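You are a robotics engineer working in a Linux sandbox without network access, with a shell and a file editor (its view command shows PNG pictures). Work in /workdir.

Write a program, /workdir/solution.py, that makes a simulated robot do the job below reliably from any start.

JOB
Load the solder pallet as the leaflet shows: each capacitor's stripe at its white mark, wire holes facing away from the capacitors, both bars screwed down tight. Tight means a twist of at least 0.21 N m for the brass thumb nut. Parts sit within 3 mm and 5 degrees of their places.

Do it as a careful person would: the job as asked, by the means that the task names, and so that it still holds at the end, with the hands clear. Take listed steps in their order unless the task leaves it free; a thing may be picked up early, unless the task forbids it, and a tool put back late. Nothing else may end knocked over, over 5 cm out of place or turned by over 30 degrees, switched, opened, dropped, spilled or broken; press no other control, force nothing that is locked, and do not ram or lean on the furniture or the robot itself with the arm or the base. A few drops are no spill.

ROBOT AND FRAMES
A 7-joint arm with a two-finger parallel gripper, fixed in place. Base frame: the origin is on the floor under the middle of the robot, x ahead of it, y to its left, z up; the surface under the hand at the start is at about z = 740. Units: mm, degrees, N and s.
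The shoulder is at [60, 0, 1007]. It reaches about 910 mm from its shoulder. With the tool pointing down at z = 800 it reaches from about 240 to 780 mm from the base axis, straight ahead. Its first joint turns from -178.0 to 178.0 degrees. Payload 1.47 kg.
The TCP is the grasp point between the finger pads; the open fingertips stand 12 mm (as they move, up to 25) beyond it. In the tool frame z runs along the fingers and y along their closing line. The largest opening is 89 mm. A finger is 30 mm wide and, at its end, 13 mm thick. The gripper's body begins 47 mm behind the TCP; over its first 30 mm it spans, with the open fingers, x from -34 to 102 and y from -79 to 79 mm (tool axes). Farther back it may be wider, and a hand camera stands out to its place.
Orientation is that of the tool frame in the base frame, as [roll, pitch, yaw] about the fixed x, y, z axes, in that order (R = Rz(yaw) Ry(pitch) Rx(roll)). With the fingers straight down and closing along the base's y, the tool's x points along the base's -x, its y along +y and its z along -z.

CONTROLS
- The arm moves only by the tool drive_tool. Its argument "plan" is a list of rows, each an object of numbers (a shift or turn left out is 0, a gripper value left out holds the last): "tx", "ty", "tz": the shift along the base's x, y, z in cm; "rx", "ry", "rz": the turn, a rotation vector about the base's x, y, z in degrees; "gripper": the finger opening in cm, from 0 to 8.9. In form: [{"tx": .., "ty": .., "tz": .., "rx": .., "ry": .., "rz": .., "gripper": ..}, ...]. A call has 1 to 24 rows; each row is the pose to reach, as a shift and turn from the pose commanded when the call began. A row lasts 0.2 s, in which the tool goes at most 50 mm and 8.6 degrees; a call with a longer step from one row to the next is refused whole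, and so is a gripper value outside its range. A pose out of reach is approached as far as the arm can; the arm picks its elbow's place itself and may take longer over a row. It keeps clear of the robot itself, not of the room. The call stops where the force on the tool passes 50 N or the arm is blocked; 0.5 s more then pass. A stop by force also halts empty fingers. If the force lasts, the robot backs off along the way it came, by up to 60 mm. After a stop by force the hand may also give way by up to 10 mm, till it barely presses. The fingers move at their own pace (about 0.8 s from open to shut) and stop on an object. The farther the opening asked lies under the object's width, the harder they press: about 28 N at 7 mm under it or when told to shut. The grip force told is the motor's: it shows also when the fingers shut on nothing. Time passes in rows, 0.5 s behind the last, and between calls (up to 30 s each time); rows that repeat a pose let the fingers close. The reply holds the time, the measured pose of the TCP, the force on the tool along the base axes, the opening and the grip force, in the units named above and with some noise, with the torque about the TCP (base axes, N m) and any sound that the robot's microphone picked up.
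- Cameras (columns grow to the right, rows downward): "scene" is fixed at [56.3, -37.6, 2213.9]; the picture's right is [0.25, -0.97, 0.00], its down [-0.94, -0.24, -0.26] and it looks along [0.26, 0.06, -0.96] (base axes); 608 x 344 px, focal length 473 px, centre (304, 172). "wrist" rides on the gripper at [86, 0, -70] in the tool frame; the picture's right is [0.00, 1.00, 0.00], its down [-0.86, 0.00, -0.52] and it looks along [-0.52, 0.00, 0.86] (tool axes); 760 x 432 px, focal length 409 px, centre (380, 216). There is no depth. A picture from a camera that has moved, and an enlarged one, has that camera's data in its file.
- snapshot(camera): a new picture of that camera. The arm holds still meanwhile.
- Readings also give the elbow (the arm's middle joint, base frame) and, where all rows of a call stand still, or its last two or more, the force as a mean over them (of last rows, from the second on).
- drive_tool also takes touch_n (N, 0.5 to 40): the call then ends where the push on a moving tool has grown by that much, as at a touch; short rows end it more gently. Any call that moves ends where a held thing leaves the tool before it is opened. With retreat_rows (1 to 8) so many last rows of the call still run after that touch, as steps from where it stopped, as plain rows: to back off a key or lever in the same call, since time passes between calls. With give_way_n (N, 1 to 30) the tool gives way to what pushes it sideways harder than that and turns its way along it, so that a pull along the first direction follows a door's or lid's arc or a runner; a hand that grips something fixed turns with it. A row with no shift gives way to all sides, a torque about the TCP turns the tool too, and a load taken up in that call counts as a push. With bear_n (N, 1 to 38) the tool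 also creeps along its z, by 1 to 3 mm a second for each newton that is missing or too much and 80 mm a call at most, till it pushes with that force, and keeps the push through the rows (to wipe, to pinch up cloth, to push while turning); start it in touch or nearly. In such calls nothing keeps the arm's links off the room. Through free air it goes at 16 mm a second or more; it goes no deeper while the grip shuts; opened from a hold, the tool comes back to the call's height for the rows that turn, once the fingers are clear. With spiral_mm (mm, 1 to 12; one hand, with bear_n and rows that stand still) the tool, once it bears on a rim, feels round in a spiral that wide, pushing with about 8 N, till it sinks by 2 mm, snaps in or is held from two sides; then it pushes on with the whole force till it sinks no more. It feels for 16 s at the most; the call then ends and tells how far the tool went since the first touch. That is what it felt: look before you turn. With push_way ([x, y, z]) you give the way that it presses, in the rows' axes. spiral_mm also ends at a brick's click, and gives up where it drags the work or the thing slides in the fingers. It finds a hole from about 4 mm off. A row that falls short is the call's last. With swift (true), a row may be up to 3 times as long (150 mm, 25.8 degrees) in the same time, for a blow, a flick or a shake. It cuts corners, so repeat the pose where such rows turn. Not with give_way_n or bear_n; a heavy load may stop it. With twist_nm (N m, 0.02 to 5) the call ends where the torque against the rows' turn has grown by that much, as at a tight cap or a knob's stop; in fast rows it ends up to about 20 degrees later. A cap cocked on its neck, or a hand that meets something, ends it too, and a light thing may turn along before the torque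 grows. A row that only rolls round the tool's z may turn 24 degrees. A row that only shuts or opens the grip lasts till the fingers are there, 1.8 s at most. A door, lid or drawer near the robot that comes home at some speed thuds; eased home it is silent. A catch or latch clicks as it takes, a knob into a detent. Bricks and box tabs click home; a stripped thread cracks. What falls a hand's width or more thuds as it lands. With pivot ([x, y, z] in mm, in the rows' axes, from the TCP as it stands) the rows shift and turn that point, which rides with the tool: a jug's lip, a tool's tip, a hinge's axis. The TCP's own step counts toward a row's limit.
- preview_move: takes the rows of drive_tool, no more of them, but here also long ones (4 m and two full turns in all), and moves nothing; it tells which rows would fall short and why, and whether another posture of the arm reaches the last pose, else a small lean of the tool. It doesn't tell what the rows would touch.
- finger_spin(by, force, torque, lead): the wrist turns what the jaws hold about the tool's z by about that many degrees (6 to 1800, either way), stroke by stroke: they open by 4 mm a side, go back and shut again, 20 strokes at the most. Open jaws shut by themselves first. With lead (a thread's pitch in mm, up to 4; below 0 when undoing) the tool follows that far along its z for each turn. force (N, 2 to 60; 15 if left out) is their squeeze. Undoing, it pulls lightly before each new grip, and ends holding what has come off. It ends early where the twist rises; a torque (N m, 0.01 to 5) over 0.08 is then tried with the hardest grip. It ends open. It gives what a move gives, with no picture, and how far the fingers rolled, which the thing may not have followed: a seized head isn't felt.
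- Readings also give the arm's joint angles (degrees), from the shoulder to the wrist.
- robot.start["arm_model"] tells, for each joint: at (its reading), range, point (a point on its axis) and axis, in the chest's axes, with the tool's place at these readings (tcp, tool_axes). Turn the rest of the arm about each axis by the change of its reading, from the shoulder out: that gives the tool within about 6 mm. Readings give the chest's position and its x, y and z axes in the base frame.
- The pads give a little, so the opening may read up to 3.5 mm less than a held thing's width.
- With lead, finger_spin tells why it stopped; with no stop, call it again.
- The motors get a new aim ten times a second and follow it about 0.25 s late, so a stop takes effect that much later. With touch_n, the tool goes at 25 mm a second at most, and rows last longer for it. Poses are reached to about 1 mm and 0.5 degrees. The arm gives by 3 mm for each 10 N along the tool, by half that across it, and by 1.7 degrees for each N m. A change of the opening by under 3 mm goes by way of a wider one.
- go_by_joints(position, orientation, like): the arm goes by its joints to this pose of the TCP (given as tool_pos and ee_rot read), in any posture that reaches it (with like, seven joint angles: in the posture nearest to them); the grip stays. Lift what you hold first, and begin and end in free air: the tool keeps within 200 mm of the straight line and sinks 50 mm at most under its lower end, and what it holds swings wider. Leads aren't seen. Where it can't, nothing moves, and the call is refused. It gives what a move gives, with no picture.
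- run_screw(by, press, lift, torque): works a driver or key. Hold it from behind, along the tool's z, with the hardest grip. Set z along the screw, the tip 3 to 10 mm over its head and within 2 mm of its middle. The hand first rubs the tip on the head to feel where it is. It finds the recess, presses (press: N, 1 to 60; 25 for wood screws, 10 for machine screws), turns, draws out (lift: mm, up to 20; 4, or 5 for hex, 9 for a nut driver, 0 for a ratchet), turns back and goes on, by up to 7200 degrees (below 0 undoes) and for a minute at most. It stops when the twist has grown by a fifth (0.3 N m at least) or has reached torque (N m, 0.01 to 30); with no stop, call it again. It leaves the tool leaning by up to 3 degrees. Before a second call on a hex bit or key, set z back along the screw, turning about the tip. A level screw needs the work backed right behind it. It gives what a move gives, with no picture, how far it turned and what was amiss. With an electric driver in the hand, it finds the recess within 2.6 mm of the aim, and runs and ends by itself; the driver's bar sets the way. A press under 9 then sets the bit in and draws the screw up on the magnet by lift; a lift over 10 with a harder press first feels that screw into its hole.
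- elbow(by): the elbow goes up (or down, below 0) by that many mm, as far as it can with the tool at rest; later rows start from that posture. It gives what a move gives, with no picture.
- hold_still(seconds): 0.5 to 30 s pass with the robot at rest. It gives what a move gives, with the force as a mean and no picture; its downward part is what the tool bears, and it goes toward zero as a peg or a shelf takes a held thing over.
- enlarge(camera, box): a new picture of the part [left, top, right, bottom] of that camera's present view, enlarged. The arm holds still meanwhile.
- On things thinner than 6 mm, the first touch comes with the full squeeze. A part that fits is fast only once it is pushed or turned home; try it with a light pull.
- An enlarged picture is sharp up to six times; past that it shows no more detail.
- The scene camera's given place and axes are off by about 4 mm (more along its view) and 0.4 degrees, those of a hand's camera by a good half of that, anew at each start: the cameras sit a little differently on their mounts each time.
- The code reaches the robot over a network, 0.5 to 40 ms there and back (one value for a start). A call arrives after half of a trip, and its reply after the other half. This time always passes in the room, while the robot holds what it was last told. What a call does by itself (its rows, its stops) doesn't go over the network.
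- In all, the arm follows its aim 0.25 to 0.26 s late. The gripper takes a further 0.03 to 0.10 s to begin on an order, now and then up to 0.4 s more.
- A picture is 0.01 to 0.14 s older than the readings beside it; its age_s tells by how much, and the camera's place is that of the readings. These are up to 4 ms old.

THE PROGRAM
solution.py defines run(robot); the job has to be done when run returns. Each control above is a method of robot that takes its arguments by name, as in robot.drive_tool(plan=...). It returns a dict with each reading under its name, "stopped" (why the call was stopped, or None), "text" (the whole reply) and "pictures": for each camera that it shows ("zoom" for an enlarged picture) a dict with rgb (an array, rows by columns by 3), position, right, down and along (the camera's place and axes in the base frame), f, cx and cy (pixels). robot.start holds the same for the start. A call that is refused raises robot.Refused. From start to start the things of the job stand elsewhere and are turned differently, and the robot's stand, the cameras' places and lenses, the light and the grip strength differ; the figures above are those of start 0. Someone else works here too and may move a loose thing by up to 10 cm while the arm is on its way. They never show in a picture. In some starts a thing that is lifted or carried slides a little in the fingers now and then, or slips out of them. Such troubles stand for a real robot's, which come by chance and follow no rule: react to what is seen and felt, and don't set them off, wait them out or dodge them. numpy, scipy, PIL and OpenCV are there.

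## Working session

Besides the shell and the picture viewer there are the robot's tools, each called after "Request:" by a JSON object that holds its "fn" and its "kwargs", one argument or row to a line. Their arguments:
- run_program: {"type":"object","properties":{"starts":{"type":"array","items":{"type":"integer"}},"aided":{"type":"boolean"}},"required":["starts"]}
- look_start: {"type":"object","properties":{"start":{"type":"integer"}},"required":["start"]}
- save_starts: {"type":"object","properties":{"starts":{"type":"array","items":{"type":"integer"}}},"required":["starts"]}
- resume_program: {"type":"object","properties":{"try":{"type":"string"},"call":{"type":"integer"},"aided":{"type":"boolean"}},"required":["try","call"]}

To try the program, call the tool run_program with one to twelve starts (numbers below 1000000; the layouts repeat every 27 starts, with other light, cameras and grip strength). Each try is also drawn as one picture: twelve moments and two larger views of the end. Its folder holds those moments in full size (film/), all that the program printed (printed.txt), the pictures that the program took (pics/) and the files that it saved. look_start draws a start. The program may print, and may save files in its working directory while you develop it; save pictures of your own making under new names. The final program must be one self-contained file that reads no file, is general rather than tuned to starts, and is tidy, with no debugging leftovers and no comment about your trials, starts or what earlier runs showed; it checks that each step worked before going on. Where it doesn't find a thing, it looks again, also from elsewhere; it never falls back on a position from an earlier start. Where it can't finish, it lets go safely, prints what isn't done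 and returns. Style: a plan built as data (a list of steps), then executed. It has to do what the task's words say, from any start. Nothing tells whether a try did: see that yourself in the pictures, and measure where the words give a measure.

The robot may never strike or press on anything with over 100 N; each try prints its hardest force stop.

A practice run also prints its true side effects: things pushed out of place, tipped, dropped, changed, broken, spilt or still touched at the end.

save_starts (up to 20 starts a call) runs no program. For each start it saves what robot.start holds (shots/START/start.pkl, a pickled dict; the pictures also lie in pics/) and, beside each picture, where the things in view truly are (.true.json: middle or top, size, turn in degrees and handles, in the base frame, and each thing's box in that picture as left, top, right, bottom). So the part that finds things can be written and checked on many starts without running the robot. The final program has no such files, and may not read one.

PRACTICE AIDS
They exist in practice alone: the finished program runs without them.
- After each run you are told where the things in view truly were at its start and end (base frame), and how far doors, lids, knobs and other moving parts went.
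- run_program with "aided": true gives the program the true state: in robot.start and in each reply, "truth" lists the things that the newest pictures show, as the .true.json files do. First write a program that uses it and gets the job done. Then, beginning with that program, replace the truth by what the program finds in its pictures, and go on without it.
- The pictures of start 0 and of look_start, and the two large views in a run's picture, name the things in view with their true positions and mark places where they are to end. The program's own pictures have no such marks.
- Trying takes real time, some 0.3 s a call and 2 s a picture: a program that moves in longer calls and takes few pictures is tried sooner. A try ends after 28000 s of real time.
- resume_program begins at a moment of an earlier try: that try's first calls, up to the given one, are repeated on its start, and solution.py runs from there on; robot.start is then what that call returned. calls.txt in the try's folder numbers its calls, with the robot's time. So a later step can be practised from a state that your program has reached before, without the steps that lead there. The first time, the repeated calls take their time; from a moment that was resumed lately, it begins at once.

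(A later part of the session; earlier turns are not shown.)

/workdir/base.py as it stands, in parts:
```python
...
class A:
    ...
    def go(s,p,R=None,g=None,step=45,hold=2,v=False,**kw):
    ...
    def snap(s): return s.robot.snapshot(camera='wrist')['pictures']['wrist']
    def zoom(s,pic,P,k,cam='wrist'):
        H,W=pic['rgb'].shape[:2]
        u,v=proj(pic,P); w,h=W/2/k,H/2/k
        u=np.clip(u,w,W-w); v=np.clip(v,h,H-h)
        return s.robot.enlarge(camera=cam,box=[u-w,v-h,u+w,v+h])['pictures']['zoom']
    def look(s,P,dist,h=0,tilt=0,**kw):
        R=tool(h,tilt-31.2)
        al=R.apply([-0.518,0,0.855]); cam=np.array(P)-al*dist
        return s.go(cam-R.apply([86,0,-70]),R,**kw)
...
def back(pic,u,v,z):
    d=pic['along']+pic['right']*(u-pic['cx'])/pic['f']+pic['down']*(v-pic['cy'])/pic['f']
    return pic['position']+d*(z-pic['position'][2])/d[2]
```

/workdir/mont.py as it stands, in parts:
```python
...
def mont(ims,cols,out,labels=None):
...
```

Request:
{"fn": "run_program", "kwargs": {
  "starts": [0]
}}

```text
start 0: the program ran to its end; ended at 125 s after 109 calls; force stops 0; side effects: none; picture: runs/008_start0/film.png
truly, at the start (base frame, mm): small circuit board middle [371.0, -371.0, 753.0], turned -74.0 degrees; small circuit board middle [401.0, -216.0, 753.0], turned -98.0 degrees; small circuit board middle [497.0, -423.0, 753.0], turned -99.0 degrees; small circuit board middle [511.0, -223.0, 753.0], turned 86.0 degrees; blue power relay middle [669.0, 437.0, 755.0], turned 100.0 degrees; blue power relay middle [405.0, 469.0, 755.0], turned -66.0 degrees; black power relay middle [319.0, 387.0, 755.0], turned -26.0 degrees; black power relay middle [451.0, 306.0, 767.0], turned 33.0 degrees; capacitor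 middle [597.0, 303.0, 767.0], turned -70.0 degrees; capacitor middle [577.0, 220.0, 767.0], turned -147.0 degrees; capacitor middle [518.0, 290.0, 767.0], turned 82.0 degrees; capacitor middle [368.0, 243.0, 767.0], turned -49.0 degrees; terminal block middle [478.0, 471.0, 750.0], turned -164.0 degrees; terminal block middle [642.0, -7.0, 750.0], turned 77.0 degrees; terminal block middle [660.0, 41.0, 750.0], turned -140.0 degrees; terminal block middle [544.0, 473.0, 750.0], turned -173.0 degrees
truly, at the end (base frame, mm): small circuit board middle [371.0, -371.0, 753.0], turned -74.0 degrees; small circuit board middle [401.0, -216.0, 753.0], turned -98.0 degrees; small circuit board middle [497.0, -423.0, 753.0], turned -99.0 degrees; small circuit board middle [511.0, -223.0, 753.0], turned 86.0 degrees; blue power relay middle [669.0, 437.0, 755.0], turned 100.0 degrees; blue power relay middle [405.0, 469.0, 755.0], turned -66.0 degrees; black power relay middle [319.0, 387.0, 755.0], turned -26.0 degrees; black power relay middle [451.0, 306.0, 767.0], turned 33.0 degrees; capacitor middle [577.0, 220.0, 767.0], turned -147.0 degrees; terminal block middle [478.0, 471.0, 750.0], turned -164.0 degrees; terminal block middle [642.0, -7.0, 750.0], turned 77.0 degrees; terminal block middle [660.0, 41.0, 750.0], turned -140.0 degrees; terminal block middle [544.0, 473.0, 750.0], turned -173.0 degrees; hold-down bar middle [663.0, -279.0, 746.0], turned -7.0 degrees; hold-down bar middle [591.0, -314.0, 746.0], turned -4.0 degrees; brass thumb nut middle [315.0, 119.0, 749.0], turned 12.0 degrees
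-0.6, -0.2]
go [512.3  28.6 985.5] err [ 0.4 -0.6  0.5] [-0.45  0.09  0.11] q [1.7, 21.6, 10.1, 85.8, -13.6, 102.9, 162.6] gap 88.5 F [-0.1, 0.7, 1.0]
go [480.  -94.5 964.2] err [-0.   0.   0.3] [ 0.1 -0.  -0. ] q [-11.3, -6.4, -3.1, 124.2, 3.9, 63.2, 73.8] gap 88.5 F [-0.2, -0.2, 0.3]
go [480.  114.5 964.2] err [ 0.9 -0.  -0.6] [-0.3  -0.1  -0.39] q [10.3, -5.1, 6.6, 123.1, -3.8, 63.2, -71.0] gap 88.5 F [-1.0, -0.1, 0.5]
go [565.5  10.  972.5] err [-0.5 -0.4  0.9] [ 0.  -0.3  0.2] q [2.4, 5.4, -1.4, 109.8, 0.1, 63.4, 0.8] gap 88.5 F [0.9, 0.0, 0.4]
go [390.  -32.8 945.5] err [ 0.5 -0.6  0. ] [ 0.1  -0.09  0.25] q [-10.7, -23.5, 22.0, 145.6, -24.7, 63.8, 111.6] gap 88.5 F [0.1, 0.5, 0.0]
go [390.  127.2 945.5] err [-0.6  0.4  1. ] [ 0.1   0.17 -0.2 ] q [-3.8, -9.2, 39.0, 129.8, -20.1, 76.7, 132.0] gap 88.5 F [0.8, 0.2, -0.2]
go [480.  -32.8 945.5] err [ 0.8  0.6 -1.3] [ 0.    0.17 -0.2 ] q [-15.2, -4.1, 25.1, 128.2, -32.1, 65.4, 116.2] gap 88.5 F [0.2, 1.6, 0.6]
go [480.  127.2 945.5] err [ 0.2 -0.2 -1.1] [ 0.1  -0.09  0.05] q [-2.8, 8.2, 34.9, 114.0, -31.2, 79.3, 133.9] gap 88.5 F [-0.7, 0.6, -0.7]
go [570.  -32.8 945.5] err [0.9 0.3 0.6] [ 0.1  -0.09  0.05] q [-12.8, 13.1, 23.8, 108.3, -38.3, 70.8, 117.2] gap 88.5 F [-0.1, 0.1, 0.6]
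go [570.  127.2 945.5] err [-2.4 -1.2  1.2] [ 0.1  -0.09  0.05] q [0.6, 23.7, 31.0, 94.5, -38.4, 85.0, 131.5] gap 88.5 F [0.8, -0.3, 0.2]
go [ 370.  -101.4  877.5] err [0.2 0.5 1.7] [-0.4 -0.   0.2] q [-28.8, -11.3, -1.6, 144.5, 22.6, 61.2, 45.9] gap 88.5 F [0.0, 0.4, 0.3]
go [ 480.  -101.4  877.5] err [-1.1 -1.9 -3.2] [ 0.1   0.27 -0.18] q [-25.1, 7.1, 1.2, 125.0, 24.9, 60.7, 51.6] gap 88.5 F [0.7, -0.1, 0.2]
go [ 590.  -101.4  877.5] err [0.8 2.1 1.9] [ 0.2  -0.27  0.18] q [-21.7, 24.2, 2.8, 100.7, 23.8, 65.2, 58.6] gap 88.5 F [0.0, -0.8, 0.2]
go [480.   28.6 877.5] err [-0.3  1.6  0.4] [-0.3  0.   0. ] q [-14.1, 0.2, 8.0, 133.9, 29.9, 52.6, 64.2] gap 88.5 F [-0.1, 0.1, -0.5]
go [370.   61.4 877.5] err [ 1.1 -1.  -1.3] [-0.3  0.  -0.1] q [-0.3, -15.8, 24.6, 148.8, -18.7, 56.9, -55.2] gap 88.5 F [-0.3, -0.2, -0.1]
go [480.   61.4 877.5] err [-0.5 -2.4 -0. ] [ 0.1   0.09 -0.04] q [-4.2, 4.2, 22.9, 128.7, -28.3, 58.9, -54.1] gap 88.5 F [-0.3, 1.1, 0.7]
go [590.   61.4 877.5] err [-1.4  2.   0.2] [ 0.1   0.09 -0.04] q [-2.1, 23.3, 20.3, 103.7, -33.6, 66.2, -55.7] gap 88.5 F [0.0, -0.6, 0.6]
go [480.  191.4 877.5] err [ 2.8 -0.4  0.2] [ 0.1  -0.09  0.04] q [8.0, 16.2, 27.4, 113.5, -28.6, 69.2, -40.3] gap 88.5 F [0.3, -0.2, 0.5]
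```

```bash
cd /workdir && head -50 runs/008_start0/printed.txt | cut -c1-150
```

```text
go [480.   0. 850.] err [0.9 0.4 1.2] [-0.1 -0.2  0.1] q [-27.0, 0.9, 27.1, 137.0, -0.8, 42.1, 90.6] gap 88.5 F [0.2, -1.0, 0.6]
hold [0.9 0.3 1.3] [-0.1 -0.2  0. ] [-27.0, 0.9, 27.1, 137.0, -0.8, 42.0, 90.6] 4.6
hold [0.9 0.3 1.3] [-0.1 -0.2  0. ] [-27.0, 0.9, 27.1, 137.0, -0.8, 42.0, 90.6] 5.6
hold [0.9 0.3 1.3] [-0.1 -0.2  0. ] [-27.0, 0.9, 27.1, 137.0, -0.8, 42.0, 90.6] 6.6
hold [0.9 0.3 1.3] [-0.1 -0.2  0. ] [-27.0, 0.9, 27.1, 137.0, -0.8, 42.1, 90.6] 7.7
zero [0.9 0.3 1.3] [-0.1 -0.2  0. ] [-27.0, 0.9, 27.1, 137.0, -0.8, 42.0, 90.6] 8.6
zero [0.9 0.3 1.3] [-0.1 -0.2  0. ] [-27.0, 0.9, 27.1, 137.0, -0.8, 42.0, 90.6] 9.5
zero [0.9 0.3 1.3] [-0.1 -0.2  0. ] [-27.0, 0.9, 27.1, 137.0, -0.8, 42.0, 90.6] 10.5
corr1.0 [-0.3 -0.4 -0.4] [0.1 0.2 0.1] [-27.1, 1.1, 27.0, 136.9, -0.6, 42.3, 90.2] 11.6
corr1.0 [-0.3 -0.3 -0.5] [0.1 0.2 0.1] [-27.1, 1.1, 27.0, 136.9, -0.6, 42.3, 90.2] 12.7
corr1.0 [0.4 0.4 0.1] [-0.1 -0.2 -0.3] [-26.9, 0.9, 27.0, 137.2, -0.8, 41.8, 90.9] 13.8
corr1.0 [0.4 0.3 0.1] [-0.1 -0.2  0.2] [-26.9, 0.9, 27.0, 137.2, -0.7, 41.8, 90.4] 15.0
corr1.0 [-1.3  0.2  0.4] [ 0.1  0.2 -0.1] [-27.0, 0.9, 27.0, 137.1, -0.4, 42.4, 90.4] 16.1
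corr1.0 [ 0.2 -0.5 -0.7] [ 0.1  0.2 -0.1] [-27.0, 1.2, 26.9, 136.9, -0.6, 42.2, 90.4] 17.2
corr0.5 [ 0.2 -0.5 -0.7] [ 0.1  0.2 -0.1] [-27.0, 1.2, 26.9, 136.9, -0.6, 42.2, 90.4] 18.4
corr0.5 [-0.1 -0.2  0.4] [-0.2 -0.4 -0.1] [-26.9, 0.7, 26.9, 137.4, -0.8, 41.6, 90.7] 19.5
corr0.5 [-0.1  0.7 -0.6] [ 0.1  0.2 -0.1] [-26.9, 1.2, 26.9, 136.9, -0.6, 42.2, 90.5] 20.6
corr0.5 [ 0.  -0.2 -0.7] [ 0.1  0.2 -0.1] [-26.9, 1.2, 26.8, 136.9, -0.6, 42.2, 90.4] 21.8
corr0.5 [ 0.   0.1 -0.1] [-0.1 -0.2  0.2] [-26.8, 0.9, 26.9, 137.2, -0.7, 41.8, 90.4] 22.9
corr0.5 [-0.1  0.1 -0.1] [-0.1 -0.2  0.2] [-26.8, 0.9, 26.9, 137.2, -0.7, 41.8, 90.4] 24.0
y+1 [ 0.   0.1 -0.1] [-0.1 -0.2  0.2] [-26.8, 0.9, 26.9, 137.2, -0.7, 41.8, 90.4] 25.0
y+1 [ 0.   0.1 -0.1] [-0.1 -0.2  0.2] [-26.8, 0.9, 26.9, 137.2, -0.7, 41.8, 90.4] 25.9
y+1 [0.  0.3 1.2] [-0.1 -0.2  0.2] [-26.8, 0.7, 26.9, 137.2, -0.6, 42.0, 90.3] 26.8
y+1 [-0.1  0.3  1.1] [-0.1 -0.2  0.2] [-26.8, 0.7, 26.9, 137.2, -0.6, 42.0, 90.3] 27.8
y+1 [-0.3  1.2 -0.1] [-0.1 -0.2  0.2] [-26.7, 0.8, 27.0, 137.3, -0.7, 41.8, 90.5] 28.7
y+1 [-0.2  1.1  0. ] [-0.1 -0.2  0.2] [-26.7, 0.8, 27.0, 137.3, -0.7, 41.8, 90.5] 29.6
y+1 [-0.2  1.1  0. ] [-0.1 -0.2  0.2] [-26.7, 0.8, 27.0, 137.3, -0.7, 41.8, 90.5] 30.6
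y+1 [ 0.6  1.6 -0.1] [-0.1 -0.2  0.2] [-26.7, 1.0, 27.0, 137.1, -0.8, 41.8, 90.6] 31.5
y-1 [ 0.6  1.6 -0.1] [-0.1 -0.2  0.2] [-26.7, 1.0, 27.0, 137.1, -0.8, 41.8, 90.6] 32.4
y-1 [0.6 1.5 1.1] [-0.1 -0.2  0.2] [-26.7, 0.8, 27.0, 137.0, -0.7, 42.0, 90.6] 33.3
y-1 [0.6 1.5 1. ] [-0.1 -0.2  0.2] [-26.7, 0.9, 27.0, 137.0, -0.7, 42.0, 90.6] 34.3
y-1 [0.9 0.5 1. ] [-0.1 -0.2  0.2] [-26.8, 0.9, 26.9, 137.0, -0.7, 42.0, 90.5] 35.2
y-1 [0.9 0.5 1. ] [-0.1 -0.2  0.2] [-26.8, 0.9, 26.9, 137.0, -0.7, 42.0, 90.5] 36.1
y-1 [0.9 0.5 1. ] [-0.1 -0.2  0.2] [-26.8, 0.9, 26.9, 137.0, -0.7, 42.0, 90.5] 37.1
y-1 [0.9 0.5 1. ] [-0.1 -0.2  0.2] [-26.8, 0.9, 26.9, 137.0, -0.7, 42.0, 90.5] 38.0
y-1 [ 0.3 -1.   1.2] [-0.1 -0.2  0.2] [-26.9, 0.8, 26.8, 137.1, -0.6, 42.0, 90.2] 38.9
z-1 [ 0.4 -0.7 -1.6] [-0.1 -0.2  0.2] [-26.8, 1.2, 26.8, 137.2, -0.9, 41.5, 90.4] 39.9
z-1 [ 0.4 -0.8 -2.7] [-0.1 -0.2  0.2] [-26.8, 1.3, 26.7, 137.3, -1.0, 41.4, 90.5] 40.8
z-1 [ 0.3 -0.9 -4.8] [-0.1 -0.2  0.2] [-26.8, 1.6, 26.7, 137.4, -1.2, 41.0, 90.6] 41.7
z-1 [ 0.7 -0.7 -7.3] [-0.1 -0.2  0.2] [-26.8, 2.1, 26.7, 137.4, -1.6, 40.6, 90.9] 42.6
z-1 [ 0.7 -0.8 -9.4] [-0.1 -0.2  0.2] [-26.7, 2.3, 26.6, 137.5, -1.8, 40.2, 91.0] 43.6
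z-1 [  0.5  -0.9 -11.5] [-0.1 -0.2  0.2] [-26.7, 2.6, 26.6, 137.7, -2.0, 39.8, 91.2] 44.5
z+1 [ 0.7  0.3 -9.3] [-0.1 -0.2  0.2] [-26.6, 2.3, 26.7, 137.6, -1.7, 40.2, 91.1] 45.4
z+1 [ 0.7  0.5 -7. ] [-0.1 -0.2  0.2] [-26.6, 2.0, 26.7, 137.5, -1.5, 40.5, 91.0] 46.4
z+1 [ 0.7  0.2 -5.3] [-0.1 -0.2  0.2] [-26.6, 1.7, 26.7, 137.4, -1.3, 40.9, 90.8] 47.3
z+1 [ 0.3  0.5 -3.7] [-0.1 -0.2  0.2] [-26.6, 1.5, 26.7, 137.4, -1.1, 41.1, 90.7] 48.2
z+1 [ 0.2  0.2 -1.2] [-0.1 -0.2  0.2] [-26.6, 1.1, 26.7, 137.3, -0.9, 41.6, 90.5] 49.2
z+1 [0.1 0.4 0.8] [-0.1 -0.2  0.2] [-26.6, 0.8, 26.7, 137.2, -0.7, 41.9, 90.4] 50.1
go [480.   47.2 985.5] err [ 1.1 -0.9 -0.1] [ 0.4 -0.  -0.2] q [-17.5, -2.7, 38.1, 118.8, -27.8, 76.8, 120.3] gap 88.5 F [-0.2, -0.2, 0.5]
go [442.8  10.  985.5] err [-0.4  0.4 -0.4] [ 0.  -0.2  0.1] q [11.0, -39.5, -10.1, 160.0, -15.1, 28.2, 12.6] gap 88.5 F [0.6, 0.2, 0.4]
```

```bash
cd /workdir
cat > off.py <<'E'
import json,glob,cv2,numpy as np
from scipy.spatial.transform import Rotation as Rot
def load(f):
    d=json.load(open(f[:-4]+'.json')); p={k:(np.array(v) if isinstance(v,list) else v) for k,v in d.items()}
    p['rgb']=cv2.imread(f)[:,:,::-1].copy(); p['name']=f; return p
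def corrected(p,x):
    R=np.stack([p['right'],p['down'],p['along']],1); u,_,vt=np.linalg.svd(R); R=u@vt
    q=dict(p); q['position']=p['position']+R@x[:3]; R2=R@Rot.from_rotvec(np.radians(x[3:6])).as_matrix()
    q['right'],q['down'],q['along']=R2.T
    if len(x)>6: q['f']=p['f']*(1+x[6]/100)
    return q
def proj(pic,P):
    d=np.array(P,float)-pic['position']; z=d@pic['along']
    return np.stack([pic['cx']+pic['f']*(d@pic['right'])/z,pic['cy']+pic['f']*(d@pic['down'])/z],-1)
def ray(pic,uv):
    uv=np.array(uv,float); d=pic['along']+pic['right']*(uv[...,:1]-pic['cx'])/pic['f']+pic['down']*(uv[...,1:]-pic['cy'])/pic['f']
    return d/np.linalg.norm(d,axis=-1,keepdims=True)
def ortho(p,c,ang,w,h,s):
    a=np.radians(ang); U=np.array([np.cos(a),np.sin(a),0]); V=np.array([-np.sin(a),np.cos(a),0])
    u,v=np.meshgrid((np.arange(int(w*s))+.5)/s-w/2,h/2-(np.arange(int(h*s))+.5)/s)
    m=(proj(p,np.array(c)+u[...,None]*U+v[...,None]*V)-.5).astype(np.float32)
    return cv2.remap(p['rgb'],m[...,0],m[...,1],cv2.INTER_CUBIC)[:,:,::-1].copy()
def grid(im,w,h,s,st=10):
    for u in np.arange(-(w/2//st)*st,w/2,st):
        x=int((u+w/2)*s); cv2.line(im,(x,0),(x,8),(0,255,255),1); cv2.putText(im,'%g'%u,(x-8,20),0,.35,(0,255,255),1)
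        for v in np.arange(-(h/2//st)*st,h/2,st): cv2.circle(im,(x,int((h/2-v)*s)),1,(255,0,255),-1)
    for v in np.arange(-(h/2//st)*st,h/2,st):
        y=int((h/2-v)*s); cv2.putText(im,'%g'%v,(2,y+4),0,.35,(0,255,255),1)
    return im
E
cat > ba.py <<'E'
from off import *
from scipy.optimize import least_squares
import sys
fs=[f for d in sys.argv[1:] for f in sorted(glob.glob(d+'/pics/*.png')) if 'scene' not in f]
P=[load(f) for f in fs]
sift=cv2.SIFT_create(1500,contrastThreshold=0.02,enable_precise_upscale=True)
K=[sift.detectAndCompute(cv2.cvtColor(p['rgb'],cv2.COLOR_RGB2GRAY),None) for p in P]
M=[]
for i in range(len(P)):
  for j in range(i):
    if np.linalg.norm(P[i]['position']-P[j]['position'])<20 or K[i][1] is None or K[j][1] is None or len(K[j][0])<2: continue
    m=[a for a,b in cv2.BFMatcher().knnMatch(K[i][1],K[j][1],k=2) if a.distance<.7*b.distance]
    if len(m)<5: continue
    a=np.array([K[i][0][k.queryIdx].pt for k in m]); b=np.array([K[j][0][k.trainIdx].pt for k in m])
    M.append([i,j,a,b])
def res(x):
    Q=[corrected(p,x[:7]) for p in P]; out=[]
    for i,j,a,b in M:
        ra,rb=ray(Q[i],a+x[7]),ray(Q[j],b+x[7]); n=np.cross(ra,rb); nn=np.linalg.norm(n,axis=1)+1e-9
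        out.append(n@(Q[i]['position']-Q[j]['position'])/np.maximum(nn,.1))
    return out
x=np.zeros(8);x[7]=.5
for th in (8,2,1,.6):
    r=res(x)
    for m,rr in zip(M,r): k=abs(rr)<th; m[2]=m[2][k]; m[3]=m[3][k]
    s=least_squares(lambda x:np.concatenate(res(x)),x,loss='cauchy',f_scale=th/4); x=s.x
    print(th,len(s.fun),np.round(x,3),np.median(abs(s.fun)))
print(np.sqrt(np.diag(np.linalg.inv(s.jac.T@s.jac)))*.2)
E
python3 ba.py runs/008_start0; python3 ba.py runs/006_start0
```

```text
8 6561 [ 1.465  2.112  0.727 -0.134  0.056 -0.056  0.24   0.37 ] 0.3328761464138335
2 5496 [ 1.559  2.117  0.769 -0.124  0.034 -0.074  0.207  0.45 ] 0.25679697067810947
1 4933 [ 1.57   2.045  0.676 -0.137  0.033 -0.081  0.239  0.445] 0.22250903334400002
0.6 4381 [ 1.573  1.953  0.509 -0.154  0.034 -0.087  0.296  0.426] 0.19066077049859106
[0.03005878 0.05630632 0.11655307 0.00914689 0.00483995 0.00385126
 0.03382591 0.03521743]
8 1462 [ 1.858  2.311  1.208 -0.086 -0.008 -0.063  0.142  0.587] 0.27890989834923413
2 1202 [ 1.983  2.436  1.361 -0.07  -0.023 -0.068  0.072  0.523] 0.20294168053410394
1 1103 [ 1.97   2.422  1.384 -0.068 -0.024 -0.068  0.06   0.542] 0.18384359475263756
0.6 1013 [ 1.948  2.403  1.371 -0.073 -0.017 -0.069  0.065  0.511] 0.1618735084689206
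[0.04364649 0.04536103 0.14100589 0.01186709 0.00979113 0.00710432
 0.0390237  0.05799442]
```

```bash
cd /workdir && cat > ba2.py <<'E'
exec(open('ba.py').read().split('def res')[0])
def und(p,a,k):
    n=(a-[p['cx'],p['cy']])/p['f']; r2=(n**2).sum(1,keepdims=True)
    return n*(1+k[0]*r2+k[1]*r2*r2)*p['f']+[p['cx'],p['cy']]
def res(x,E=None):
    Q=[corrected(p,x[:7]) for p in P]; out=[]
    if E is not None: Q=[corrected(q,e) for q,e in zip(Q,E)]
    for i,j,a,b in M:
        ra,rb=ray(Q[i],und(Q[i],a+x[7],x[8:])),ray(Q[j],und(Q[j],b+x[7],x[8:])); n=np.cross(ra,rb); nn=np.linalg.norm(n,axis=1)+1e-9
        out.append(n@(Q[i]['position']-Q[j]['position'])/np.maximum(nn,.1))
    return out
x=np.zeros(10);x[7]=.5
for th in (8,2,1):
    r=res(x)
    for m,rr in zip(M,r): k=abs(rr)<th; m[2]=m[2][k]; m[3]=m[3][k]
    s=least_squares(lambda x:np.concatenate(res(x)),x,loss='cauchy',f_scale=th/4); x=s.x
    print(th,len(s.fun),np.round(x,3),np.median(abs(s.fun)))
r=res(x)
o=sorted(range(len(M)),key=lambda k:-len(r[k]))[:25]
for k in o: print(fs[M[k][0]][-13:],fs[M[k][1]][-13:],len(r[k]),'med %.2f mad %.2f'%(np.median(r[k]),np.median(abs(r[k]-np.median(r[k])))))
E
python3 ba2.py runs/008_start0 runs/006_start0; cat runs/008_start0/pics/08[0-9]*json
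```

```text
8 12970 [ 1.479e+00  2.242e+00  1.956e+00 -8.500e-02  3.400e-02 -5.800e-02
 -3.800e-02  5.450e-01  3.000e-03 -2.000e-03] 0.3645987561314472
2 10407 [ 1.741e+00  2.442e+00  1.541e+00 -6.900e-02  1.000e-02 -6.700e-02
 -2.000e-03  4.660e-01  1.000e-03 -2.000e-03] 0.2551353604516161
1 9243 [ 1.784e+00  2.419e+00  1.426e+00 -7.400e-02  5.000e-03 -7.200e-02
  1.500e-02  4.610e-01  1.000e-03 -2.000e-03] 0.21736540173640082
021_wrist.png 070_wrist.png 156 med -0.00 mad 0.16
095_wrist.png 088_wrist.png 115 med -0.12 mad 0.12
088_wrist.png 082_wrist.png 105 med 0.34 mad 0.13
021_wrist.png 061_wrist.png 93 med 0.05 mad 0.13
/089_zoom.png /083_zoom.png 84 med 0.38 mad 0.02
021_wrist.png 064_wrist.png 82 med 0.13 mad 0.13
021_wrist.png 066_wrist.png 81 med 0.12 mad 0.14
021_wrist.png 088_wrist.png 81 med -0.13 mad 0.15
021_wrist.png 082_wrist.png 79 med 0.05 mad 0.14
126_wrist.png 120_wrist.png 75 med -0.06 mad 0.22
/018_zoom.png /012_zoom.png 75 med -0.09 mad 0.03
088_wrist.png 070_wrist.png 74 med -0.13 mad 0.14
002_wrist.png 000_wrist.png 74 med -0.09 mad 0.19
002_wrist.png 000_wrist.png 74 med -0.09 mad 0.19
095_wrist.png 070_wrist.png 73 med -0.22 mad 0.09
088_wrist.png 061_wrist.png 72 med 0.01 mad 0.14
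/015_zoom.png /012_zoom.png 71 med 0.28 mad 0.04
095_wrist.png 082_wrist.png 69 med 0.22 mad 0.10
073_wrist.png 064_wrist.png 63 med 0.18 mad 0.13
021_wrist.png 095_wrist.png 63 med -0.09 mad 0.12
021_wrist.png 059_wrist.png 62 med 0.17 mad 0.16
095_wrist.png 059_wrist.png 61 med 0.04 mad 0.16
088_wrist.png 066_wrist.png 58 med 0.06 mad 0.14
073_wrist.png 059_wrist.png 56 med 0.15 mad 0.12
082_wrist.png 070_wrist.png 56 med -0.03 mad 0.11
{"position": [391.2, -71.1, 1049.6], "right": [-1.0, -0.0036, -0.0022], "down": [-0.0036, 1.0, 0.0016], "along": [0.0022, 0.0016, -1.0], "f": 408.7, "cx": 380.0, "cy": 216.0, "age_s": 0.044}{"position": [391.2, -71.1, 1049.6], "right": [-1.0, -0.0036, -0.0022], "down": [-0.0036, 1.0, 0.0016], "along": [0.0022, 0.0016, -1.0], "f": 817.4, "cx": 375.0, "cy": 214.2, "age_s": 0.027}{"position": [390.4, 90.2, 1050.2], "right": [-1.0, 0.0032, 0.0021], "down": [0.0032, 1.0, -0.0002], "along": [-0.0021, -0.0002, -1.0], "f": 408.7, "cx": 380.0, "cy": 216.0, "age_s": 0.026}{"position": [390.4, 90.2, 1050.2], "right": [-1.0, 0.0032, 0.0021], "down": [0.0032, 1.0, -0.0002], "along": [-0.0021, -0.0002, -1.0], "f": 817.4, "cx": 380.6, "cy": 216.4, "age_s": 0.033}{"position": [481.7, -70.0, 1047.9], "right": [-1.0, 0.0031, 0.0017], "down": [0.0031, 1.0, -0.0006], "along": [-0.0017, -0.0006, -1.0], "f": 408.7, "cx": 380.0, "cy": 216.0, "age_s": 0.032}{"position": [481.7, -70.0, 1047.9], "right": [-1.0, 0.0031, 0.0017], "down": [0.0031, 1.0, -0.0007], "along": [-0.0017, -0.0006, -1.0], "f": 817.4, "cx": 376.8, "cy": 215.6, "age_s": 0.038}
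```

```bash
cd /workdir
cat > g1.py <<'E'
from off import *; from mont import *
X=np.array([1.8,2.4,1.4,-.07,0,-.07])
p=corrected(load('runs/006_start0/pics/012_zoom.png'),X)
a=grid(ortho(p,[511,-223,741.6],86,130,90,7),130,90,7)
b=grid(ortho(p,[511,-223,746.6],86,130,90,7),130,90,7)
mont([a,b],2,'view/a.png')
p=corrected(load('runs/008_start0/pics/059_wrist.png'),X)
cv2.imwrite('view/b.png',grid(ortho(p,[480,10,748],-90,340,300,3.5),340,300,3.5,20))
E
python3 g1.py
```

```text
(no output)
```

View /workdir/view/a.png

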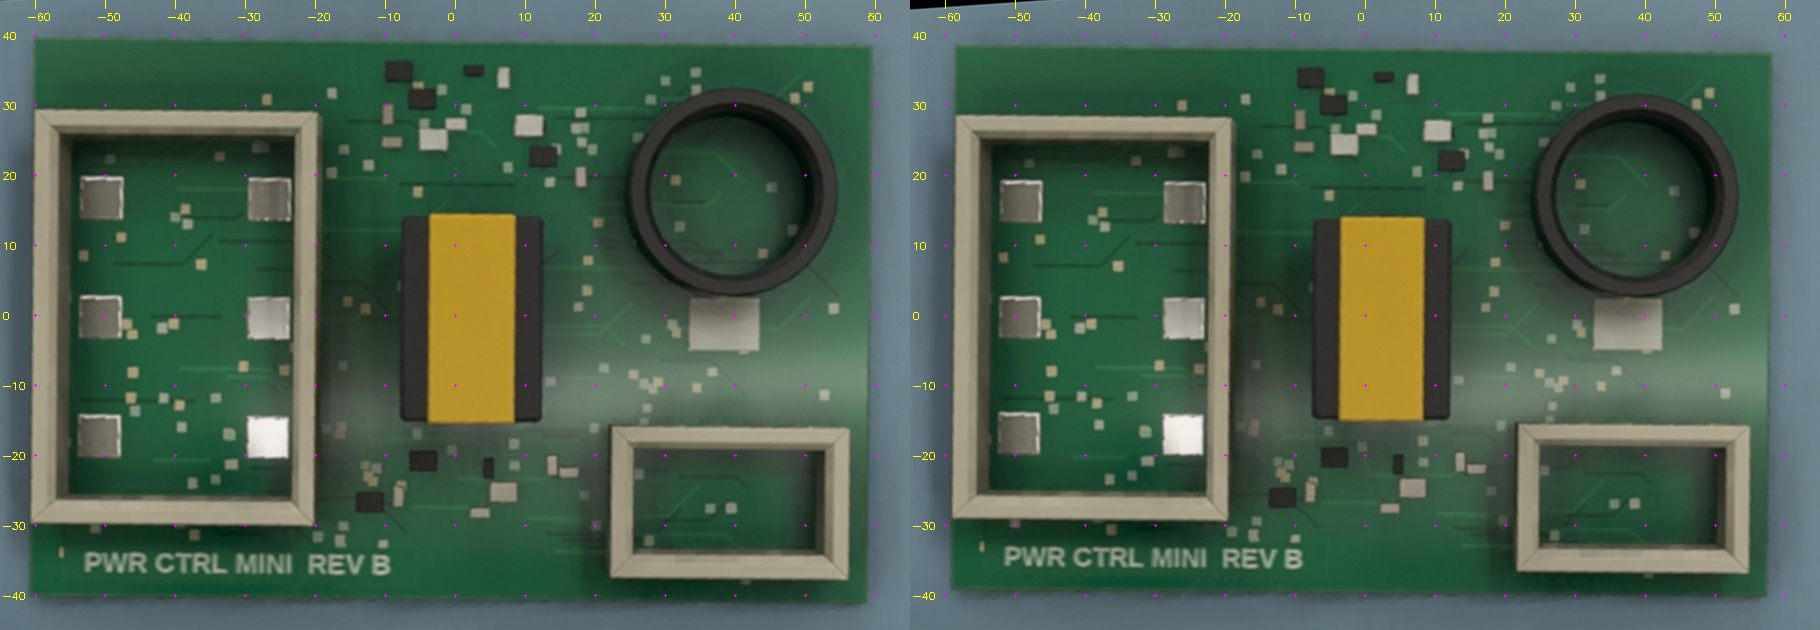

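View /workdir/view/b.png

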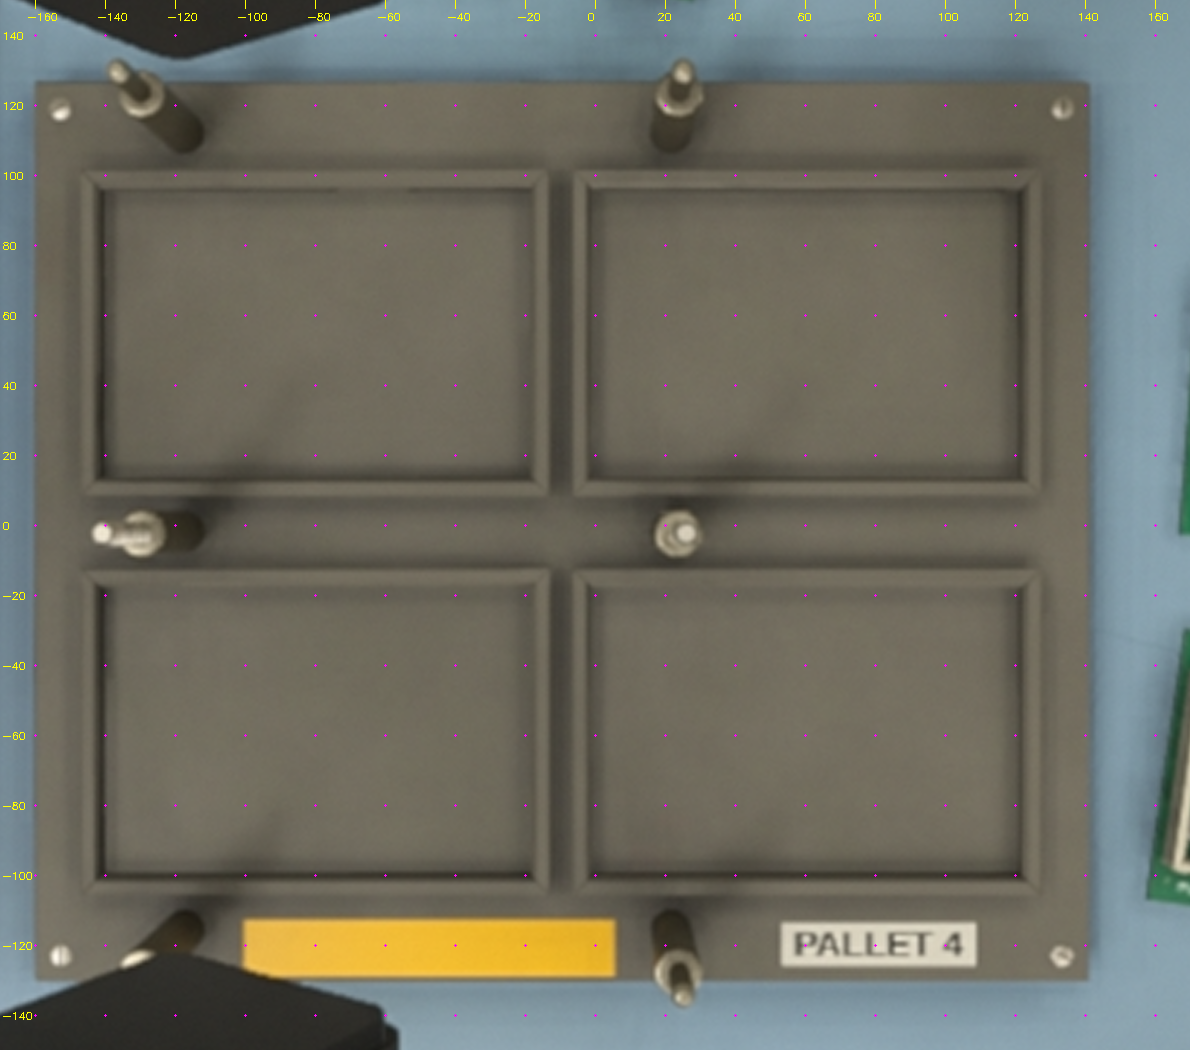

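```bash
cd /workdir
cat base.py > solution.py; cat >> solution.py <<'E'
import builtins
def run(robot):
    a=A(robot)
    a.look([500,0,740],430,90 if robot.start['tool_pos'][1]>0 else -90,0,hold=3); p=a.snap()
    hsv=cv2.cvtColor(p['rgb'],cv2.COLOR_RGB2HSV); m=((hsv[...,0]>14)&(hsv[...,0]<35)&(hsv[...,1]>110)&(hsv[...,2]>60)).astype(np.uint8)
    n,l,s,c=cv2.connectedComponentsWithStats(m); k=1+np.argmax(s[1:,4]); C=back(p,c[k][0],c[k][1],748)+[119,-38,0]
    for y,h in ((-420,-90),(-210,-90),(0,-90),(0,90),(210,90),(420,90)):
        a.look([C[0]+50,C[1]+y,740],420,h,0,hold=3); a.snap()
    for h in (135,45,-45,-135):
        a.look(C,260,h,31.2,hold=3); p=a.snap(); a.zoom(p,C,1.8)
    if abs(robot.start['tool_pos'][0]-442.8)<.3:
        a.look([690,125,750],220,0,20,hold=3); p=a.snap(); a.zoom(p,[690,125,750],3)
        a.look([315,119,750],220,-90,62,hold=3); p=a.snap(); a.zoom(p,[315,119,750],5)
        a.look([315,119,750],180,90,31,hold=3); p=a.snap(); a.zoom(p,[315,119,750],4)
        a.look([591,-314,750],220,0,31,hold=3); p=a.snap(); a.zoom(p,[591,-314,750],4);a.zoom(p,[598,-200,750],4)
        a.look([360,250,750],220,90,60,hold=3); p=a.snap(); a.zoom(p,[360,230,750],2.5)
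        a.look([640,250,750],260,-90,60,hold=3); p=a.snap(); a.zoom(p,[640,230,750],2.5)
        a.go([560,350,1000]); a.look([780,150,820],400,90,65,hold=3); p=a.snap()
E
```

```text
(no output)
```

Request:
{"fn": "run_program", "kwargs": {
  "starts": [0,1,3,6,7,15,17,22,24,37,40,48]
}}

```text
start 0: the program ran to its end; ended at 72 s after 52 calls; force stops 0; side effects: none; picture: runs/009_start0/film.png
truly, at the start (base frame, mm): small circuit board middle [371.0, -371.0, 753.0], turned -74.0 degrees; small circuit board middle [401.0, -216.0, 753.0], turned -98.0 degrees; small circuit board middle [497.0, -423.0, 753.0], turned -99.0 degrees; small circuit board middle [511.0, -223.0, 753.0], turned 86.0 degrees; blue power relay middle [669.0, 437.0, 755.0], turned 100.0 degrees; blue power relay middle [405.0, 469.0, 755.0], turned -66.0 degrees; black power relay middle [319.0, 387.0, 755.0], turned -26.0 degrees; black power relay middle [451.0, 306.0, 767.0], turned 33.0 degrees; capacitor middle [597.0, 303.0, 767.0], turned -70.0 degrees; capacitor middle [577.0, 220.0, 767.0], turned -147.0 degrees; capacitor middle [518.0, 290.0, 767.0], turned 82.0 degrees; capacitor middle [368.0, 243.0, 767.0], turned -49.0 degrees; terminal block middle [478.0, 471.0, 750.0], turned -164.0 degrees; terminal block middle [642.0, -7.0, 750.0], turned 77.0 degrees; terminal block middle [660.0, 41.0, 750.0], turned -140.0 degrees; terminal block middle [544.0, 473.0, 750.0], turned -173.0 degrees
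truly, at the end (base frame, mm): small circuit board middle [371.0, -371.0, 753.0], turned -74.0 degrees; small circuit board middle [401.0, -216.0, 753.0], turned -98.0 degrees; small circuit board middle [497.0, -423.0, 753.0], turned -99.0 degrees; small circuit board middle [511.0, -223.0, 753.0], turned 86.0 degrees; blue power relay middle [669.0, 437.0, 755.0], turned 100.0 degrees; blue power relay middle [405.0, 469.0, 755.0], turned -66.0 degrees; black power relay middle [319.0, 387.0, 755.0], turned -26.0 degrees; black power relay middle [451.0, 306.0, 767.0], turned 33.0 degrees; capacitor middle [597.0, 303.0, 767.0], turned -70.0 degrees; capacitor middle [577.0, 220.0, 767.0], turned -147.0 degrees; capacitor middle [368.0, 243.0, 767.0], turned -49.0 degrees; terminal block middle [478.0, 471.0, 750.0], turned -164.0 degrees; terminal block middle [642.0, -7.0, 750.0], turned 77.0 degrees; terminal block middle [660.0, 41.0, 750.0], turned -140.0 degrees; terminal block middle [544.0, 473.0, 750.0], turned -173.0 degrees; hold-down bar middle [663.0, -279.0, 746.0], turned -7.0 degrees
3 -366.8 1055.4] err [ 0.7 -1.7 -0. ] [ 0.2   0.09 -0.05] q [-44.8, 11.4, 17.5, 96.3, -35.1, 61.9, 75.9] gap 88.5 F [0.5, 0.0, 0.3]
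go [ 530.3 -156.8 1055.4] err [-1.4  3.6 -2.5] [ 0.1  -0.17  0.  ] q [-31.1, -1.8, 26.0, 109.9, -32.0, 71.5, 95.3] gap 88.5 F [0.5, 0.1, 0.4]
go [ 530.3   53.2 1055.4] err [ 1.7 -1.   2.5] [-0.1 -0.   0.1] q [-14.8, 6.9, 38.2, 98.4, -32.7, 90.2, 117.5] gap 88.5 F [0.4, 0.0, 0.2]
go [ 530.3  -21.2 1055.4] err [-1.6 -1.4 -0.9] [-0.1   0.09 -0.15] q [20.5, 3.6, -39.2, 102.4, 31.6, 86.5, -113.9] gap 88.5 F [0.8, -1.0, -0.7]
go [ 530.3  188.8 1055.4] err [1.3 2.7 1.1] [-0.   -0.17 -0.1 ] q [32.9, -0.4, -23.3, 108.4, 32.8, 69.5, -91.5] gap 88.5 F [0.3, -0.7, 0.2]
go [ 530.3  398.8 1055.4] err [-0.9 -1.  -2.6] [-0.   -0.17 -0.1 ] q [42.2, 13.6, -11.6, 93.9, 34.0, 59.7, -72.7] gap 88.5 F [0.6, -0.5, -0.1]
go [445.8  50.4 900.3] err [ 1.1 -0.6 -0.7] [-0.21  0.07  0.1 ] q [33.3, -11.0, -25.4, 139.4, -6.4, 50.8, -122.7] gap 88.5 F [-0.2, 0.1, 0.0]
go [514.7  50.4 900.3] err [-0.1 -1.2  2.2] [0.28 0.   0.1 ] q [27.8, 2.2, -21.9, 125.8, 1.5, 52.2, -40.2] gap 88.5 F [-0.3, -0.4, -1.2]
go [514.7 -18.4 900.3] err [-1.6 -0.4  1.1] [ 0.07 -0.07 -0.1 ] q [23.1, 1.6, -25.6, 126.7, 1.0, 51.8, 42.0] gap 88.5 F [0.6, 0.2, 0.2]
go [445.8 -18.4 900.3] err [ 0.9  0.9 -1.1] [-0.  -0.   0.1] q [21.7, -11.5, -23.8, 140.1, -6.0, 50.7, 137.0] gap 88.5 F [1.5, -0.9, 1.4]
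go [694.5 125.  871.3] err [-0.2 -1.2 -0.3] [-0.2   0.1  -0.34] q [14.2, 31.8, -3.1, 92.7, -1.2, 44.7, 12.9] gap 88.5 F [-0.6, 0.1, 0.5]
go [315.   34.5 837.1] err [0.  0.7 1.5] [-0.3  -0.17  0.4 ] q [5.3, -25.7, -20.0, 166.4, 28.8, 48.7, 56.0] gap 88.5 F [-0.1, -0.7, -0.8]
go [315.  125.9 833.9] err [-0.6  1.1 -1. ] [-0.2  0.2 -0.1] q [39.4, -23.8, -14.5, 164.0, -9.0, 39.6, -56.8] gap 88.5 F [0.6, -0.5, 0.6]
go [ 618.5 -314.   868.2] err [ 2.  -2.  -0.7] [ 0.1 -0.1  0.1] q [-5.3, 44.9, -36.0, 76.6, 27.1, 66.8, -43.9] gap 88.5 F [-0.2, 1.0, 0.9]
go [360.  331.4 840. ] err [-1.9  0.5  0.4] [-0.2  -0.26  0.04] q [64.1, 23.3, -9.0, 108.2, -13.4, 73.3, -28.3] gap 88.5 F [0.3, 0.1, -0.2]
go [640. 134. 860.] err [-0.5  1.2  0.4] [ 0.    0.18 -0.  ] q [32.8, 35.2, -36.5, 96.1, 54.9, 66.9, 63.1] gap 88.5 F [0.7, -0.5, -0.3]
go [ 560.  350. 1000.] err [-0.7  0.  -1.7] [0. 0. 0.] q [57.4, 19.8, -36.0, 96.1, 43.4, 62.4, 95.1] gap 88.5 F [0.2, 0.5, -0.8]
go [780.  402.  978.6] err [-169.5  -40.8   15.7] [   1.97   -4.76 -137.58] q [26.4, 61.2, -20.3, 23.0, 46.3, 107.6, 72.4] gap 88.5 F [-0.1, 0.8, 0.9]

start 1: the program ran to its end; ended at 40 s after 28 calls; force stops 0; side effects: none; picture: runs/009_start1/film.png
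truly, at the start (base frame, mm): small circuit board middle [414.0, -513.0, 753.0], turned 101.0 degrees; small circuit board middle [422.0, -289.0, 753.0], turned -97.0 degrees; small circuit board middle [528.0, -436.0, 753.0], turned 93.0 degrees; small circuit board middle [848.0, -340.0, 753.0], turned -95.0 degrees; blue power relay middle [363.0, 358.0, 755.0], turned -5.0 degrees; blue power relay middle [513.0, 433.0, 755.0], turned 125.0 degrees; black power relay middle [665.0, 431.0, 755.0], turned -154.0 degrees; black power relay middle [668.0, 349.0, 767.0], turned 80.0 degrees; capacitor middle [760.0, 327.0, 755.0], turned -116.0 degrees; capacitor middle [576.0, 263.0, 767.0], turned -127.0 degrees; capacitor middle [507.0, 343.0, 767.0], turned 88.0 degrees; capacitor middle [487.0, 278.0, 767.0], turned -155.0 degrees; terminal block middle [695.0, 48.0, 750.0], turned -169.0 degrees; terminal block middle [458.0, 358.0, 762.0], turned -151.0 degrees; terminal block middle [706.0, 112.0, 750.0], turned -53.0 degrees; terminal block middle [744.0, -65.0, 750.0], turned 59.0 degrees
truly, at the end (base frame, mm): small circuit board middle [414.0, -513.0, 753.0], turned 101.0 degrees; small circuit board middle [422.0, -289.0, 753.0], turned -97.0 degrees; small circuit board middle [528.0, -436.0, 753.0], turned 93.0 degrees; small circuit board middle [848.0, -340.0, 753.0], turned -95.0 degrees; blue power relay middle [363.0, 358.0, 755.0], turned -5.0 degrees; blue power relay middle [513.0, 433.0, 755.0], turned 125.0 degrees; capacitor middle [760.0, 327.0, 755.0], turned -116.0 degrees; capacitor middle [507.0, 343.0, 767.0], turned 88.0 degrees; capacitor middle [487.0, 278.0, 767.0], turned -155.0 degrees; terminal block middle [695.0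, 48.0, 750.0], turned -169.0 degrees; terminal block middle [458.0, 358.0, 762.0], turned -151.0 degrees; terminal block middle [706.0, 112.0, 750.0], turned -53.0 degrees; terminal block middle [744.0, -65.0, 750.0], turned 59.0 degrees; hold-down bar middle [687.0, -353.0, 746.0], turned -3.0 degrees; hold-down bar middle [633.0, -321.0, 746.0], turned -4.0 degrees; brass thumb nut middle [738.0, 1.0, 749.0], turned -55.0 degrees
go [ 500.   -37.2 1065.4] err [-0.3 -0.8 -0. ] [ 0.   -0.17  0.1 ] q [19.8, -2.2, -39.5, 105.9, 27.9, 87.4, -113.8] gap 89.0 F [0.2, -0.2, 0.0]
go [ 576.8 -415.9 1055.4] err [ 0.1  0.5 -0. ] [ 0.2 -0.  -0.3] q [-8.2, 26.6, -30.4, 79.4, -14.2, 60.1, 61.7] gap 89.0 F [-0.2, -0.6, 0.3]
go [ 576.8 -205.9 1055.4] err [-0.3  0.6 -0. ] [-0.3  -0.34  0.01] q [14.2, 9.4, -26.5, 98.3, -28.6, 68.7, 87.9] gap 89.0 F [-0.1, 0.1, 0.2]
go [ 576.8    4.1 1055.4] err [0.8 0.1 0.9] [-0.    0.17  0.2 ] q [27.8, 11.5, -15.6, 92.5, -27.4, 84.4, 106.6] gap 89.0 F [0.1, 0.7, 0.9]
go [ 576.8  -70.3 1055.4] err [-0.8 -0.6 -1.2] [-0.1  -0.09  0.05] q [101.9, -40.7, -97.4, 88.1, -9.2, 84.5, -87.5] gap 89.0 F [-0.5, -0.3, 0.0]
go [ 576.8  139.7 1055.4] err [ 1.2  0.6 -0.1] [-0.1  -0.09 -0.05] q [114.3, -33.9, -93.0, 99.7, -4.7, 67.7, -71.1] gap 89.0 F [-0.2, -0.4, -0.4]
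go [ 576.8  349.7 1055.4] err [-1.  -0.7 -1.3] [ 0.2   0.17 -0.1 ] q [151.6, -35.7, -107.7, 89.5, -9.6, 58.7, -52.1] gap 89.0 F [-0.8, 0.7, -0.6]
go [492.3   1.3 900.3] err [ 0.3 -0.3  1.7] [-0.14  0.14 -0.1 ] q [89.8, -29.7, -83.3, 128.8, -34.6, 60.3, -108.4] gap 89.0 F [-0.7, -0.4, -0.4]
go [561.2   1.3 900.3] err [-0.6  0.7 -0.5] [-0.14  0.14  0.2 ] q [122.2, -20.6, -116.9, 115.3, -22.1, 57.1, -29.0] gap 89.0 F [0.5, -0.1, 0.1]
go [561.2 -67.5 900.3] err [ 0.4 -0.3  0.6] [0.07 0.07 0.3 ] q [127.4, -15.8, -132.0, 114.5, -14.2, 55.7, 47.2] gap 89.0 F [0.3, 0.3, 0.9]
go [492.3 -67.5 900.3] err [-0.8  0.2 -0.1] [-0.07  0.07 -0.2 ] q [123.1, 2.1, -132.1, 130.2, 1.9, 51.2, 125.0] gap 89.0 F [-0.7, 0.2, -0.4]

start 3: the program ran to its end; ended at 36 s after 27 calls; force stops 0; side effects: none; picture: runs/009_start3/film.png
truly, at the start (base frame, mm): small circuit board middle [366.0, -437.0, 753.0], turned -93.0 degrees; small circuit board middle [376.0, -219.0, 753.0], turned -102.0 degrees; small circuit board middle [541.0, -366.0, 753.0], turned -88.0 degrees; small circuit board middle [538.0, -168.0, 753.0], turned -91.0 degrees; blue power relay middle [414.0, 426.0, 767.0], turned -85.0 degrees; blue power relay middle [734.0, 331.0, 755.0], turned -140.0 degrees; black power relay middle [326.0, 473.0, 755.0], turned 177.0 degrees; black power relay middle [534.0, 532.0, 755.0], turned 20.0 degrees; capacitor middle [604.0, 270.0, 767.0], turned -26.0 degrees; capacitor middle [522.0, 233.0, 756.0], turned -68.0 degrees; capacitor middle [481.0, 361.0, 767.0], turned -30.0 degrees; capacitor middle [408.0, 275.0, 767.0], turned -89.0 degrees; terminal block middle [649.0, 187.0, 750.0], turned 23.0 degrees; terminal block middle [465.0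, 510.0, 750.0], turned 24.0 degrees; terminal block middle [634.0, 509.0, 750.0], turned 152.0 degrees; terminal block middle [324.0, 302.0, 750.0], turned 35.0 degrees
truly, at the end (base frame, mm): small circuit board middle [366.0, -437.0, 753.0], turned -93.0 degrees; small circuit board middle [376.0, -219.0, 753.0], turned -102.0 degrees; small circuit board middle [541.0, -366.0, 753.0], turned -88.0 degrees; small circuit board middle [538.0, -168.0, 753.0], turned -91.0 degrees; blue power relay middle [414.0, 426.0, 767.0], turned -85.0 degrees; blue power relay middle [734.0, 331.0, 755.0], turned -140.0 degrees; black power relay middle [326.0, 473.0, 755.0], turned 177.0 degrees; black power relay middle [534.0, 532.0, 755.0], turned 20.0 degrees; capacitor middle [604.0, 270.0, 767.0], turned -26.0 degrees; capacitor middle [522.0, 233.0, 756.0], turned -68.0 degrees; capacitor middle [481.0, 361.0, 767.0], turned -30.0 degrees; capacitor middle [408.0, 275.0, 767.0], turned -89.0 degrees; terminal block middle [649.0, 187.0, 750.0], turned 23.0 degrees; terminal block middle [465.0, 510.0, 750.0], turned 24.0 degrees; terminal block middle [634.0, 509.0, 750.0], turned 152.0 degrees; terminal block middle [324.0, 302.0, 750.0], turned 35.0 degrees
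go [ 500.    37.2 1065.4] err [ 0.2 -0.1 -2. ] [-0.1  0.  -0.3] q [-81.9, -47.8, 74.5, 107.0, 15.1, 82.2, 77.8] gap 88.7 F [0.5, -0.6, 0.6]
go [ 523.5 -308.6 1055.4] err [1.1 0.1 4.6] [0.1 0.  0.3] q [-128.7, -30.0, 90.1, 105.1, 5.6, 56.0, 53.8] gap 88.7 F [0.2, 0.8, -0.8]
go [ 523.5  -98.6 1055.4] err [-4.  -4.5 -3.9] [ 0.2 -0.  -0.1] q [-93.9, -40.9, 75.3, 112.8, 10.9, 68.1, 68.0] gap 88.7 F [-0.1, 0.1, -0.2]
go [ 523.5  111.4 1055.4] err [1.8 4.7 0.5] [-0.1   0.09 -0.05] q [-88.0, -48.2, 85.0, 94.0, 16.7, 88.7, 85.8] gap 88.7 F [0.5, 0.4, -0.4]
go [ 523.5   36.9 1055.4] err [ 0.9 -0.8  1.1] [ 0.3   0.26 -0.04] q [-9.7, -0.7, -0.9, 107.0, 31.2, 81.7, -107.3] gap 88.7 F [-0.8, 1.0, 0.3]
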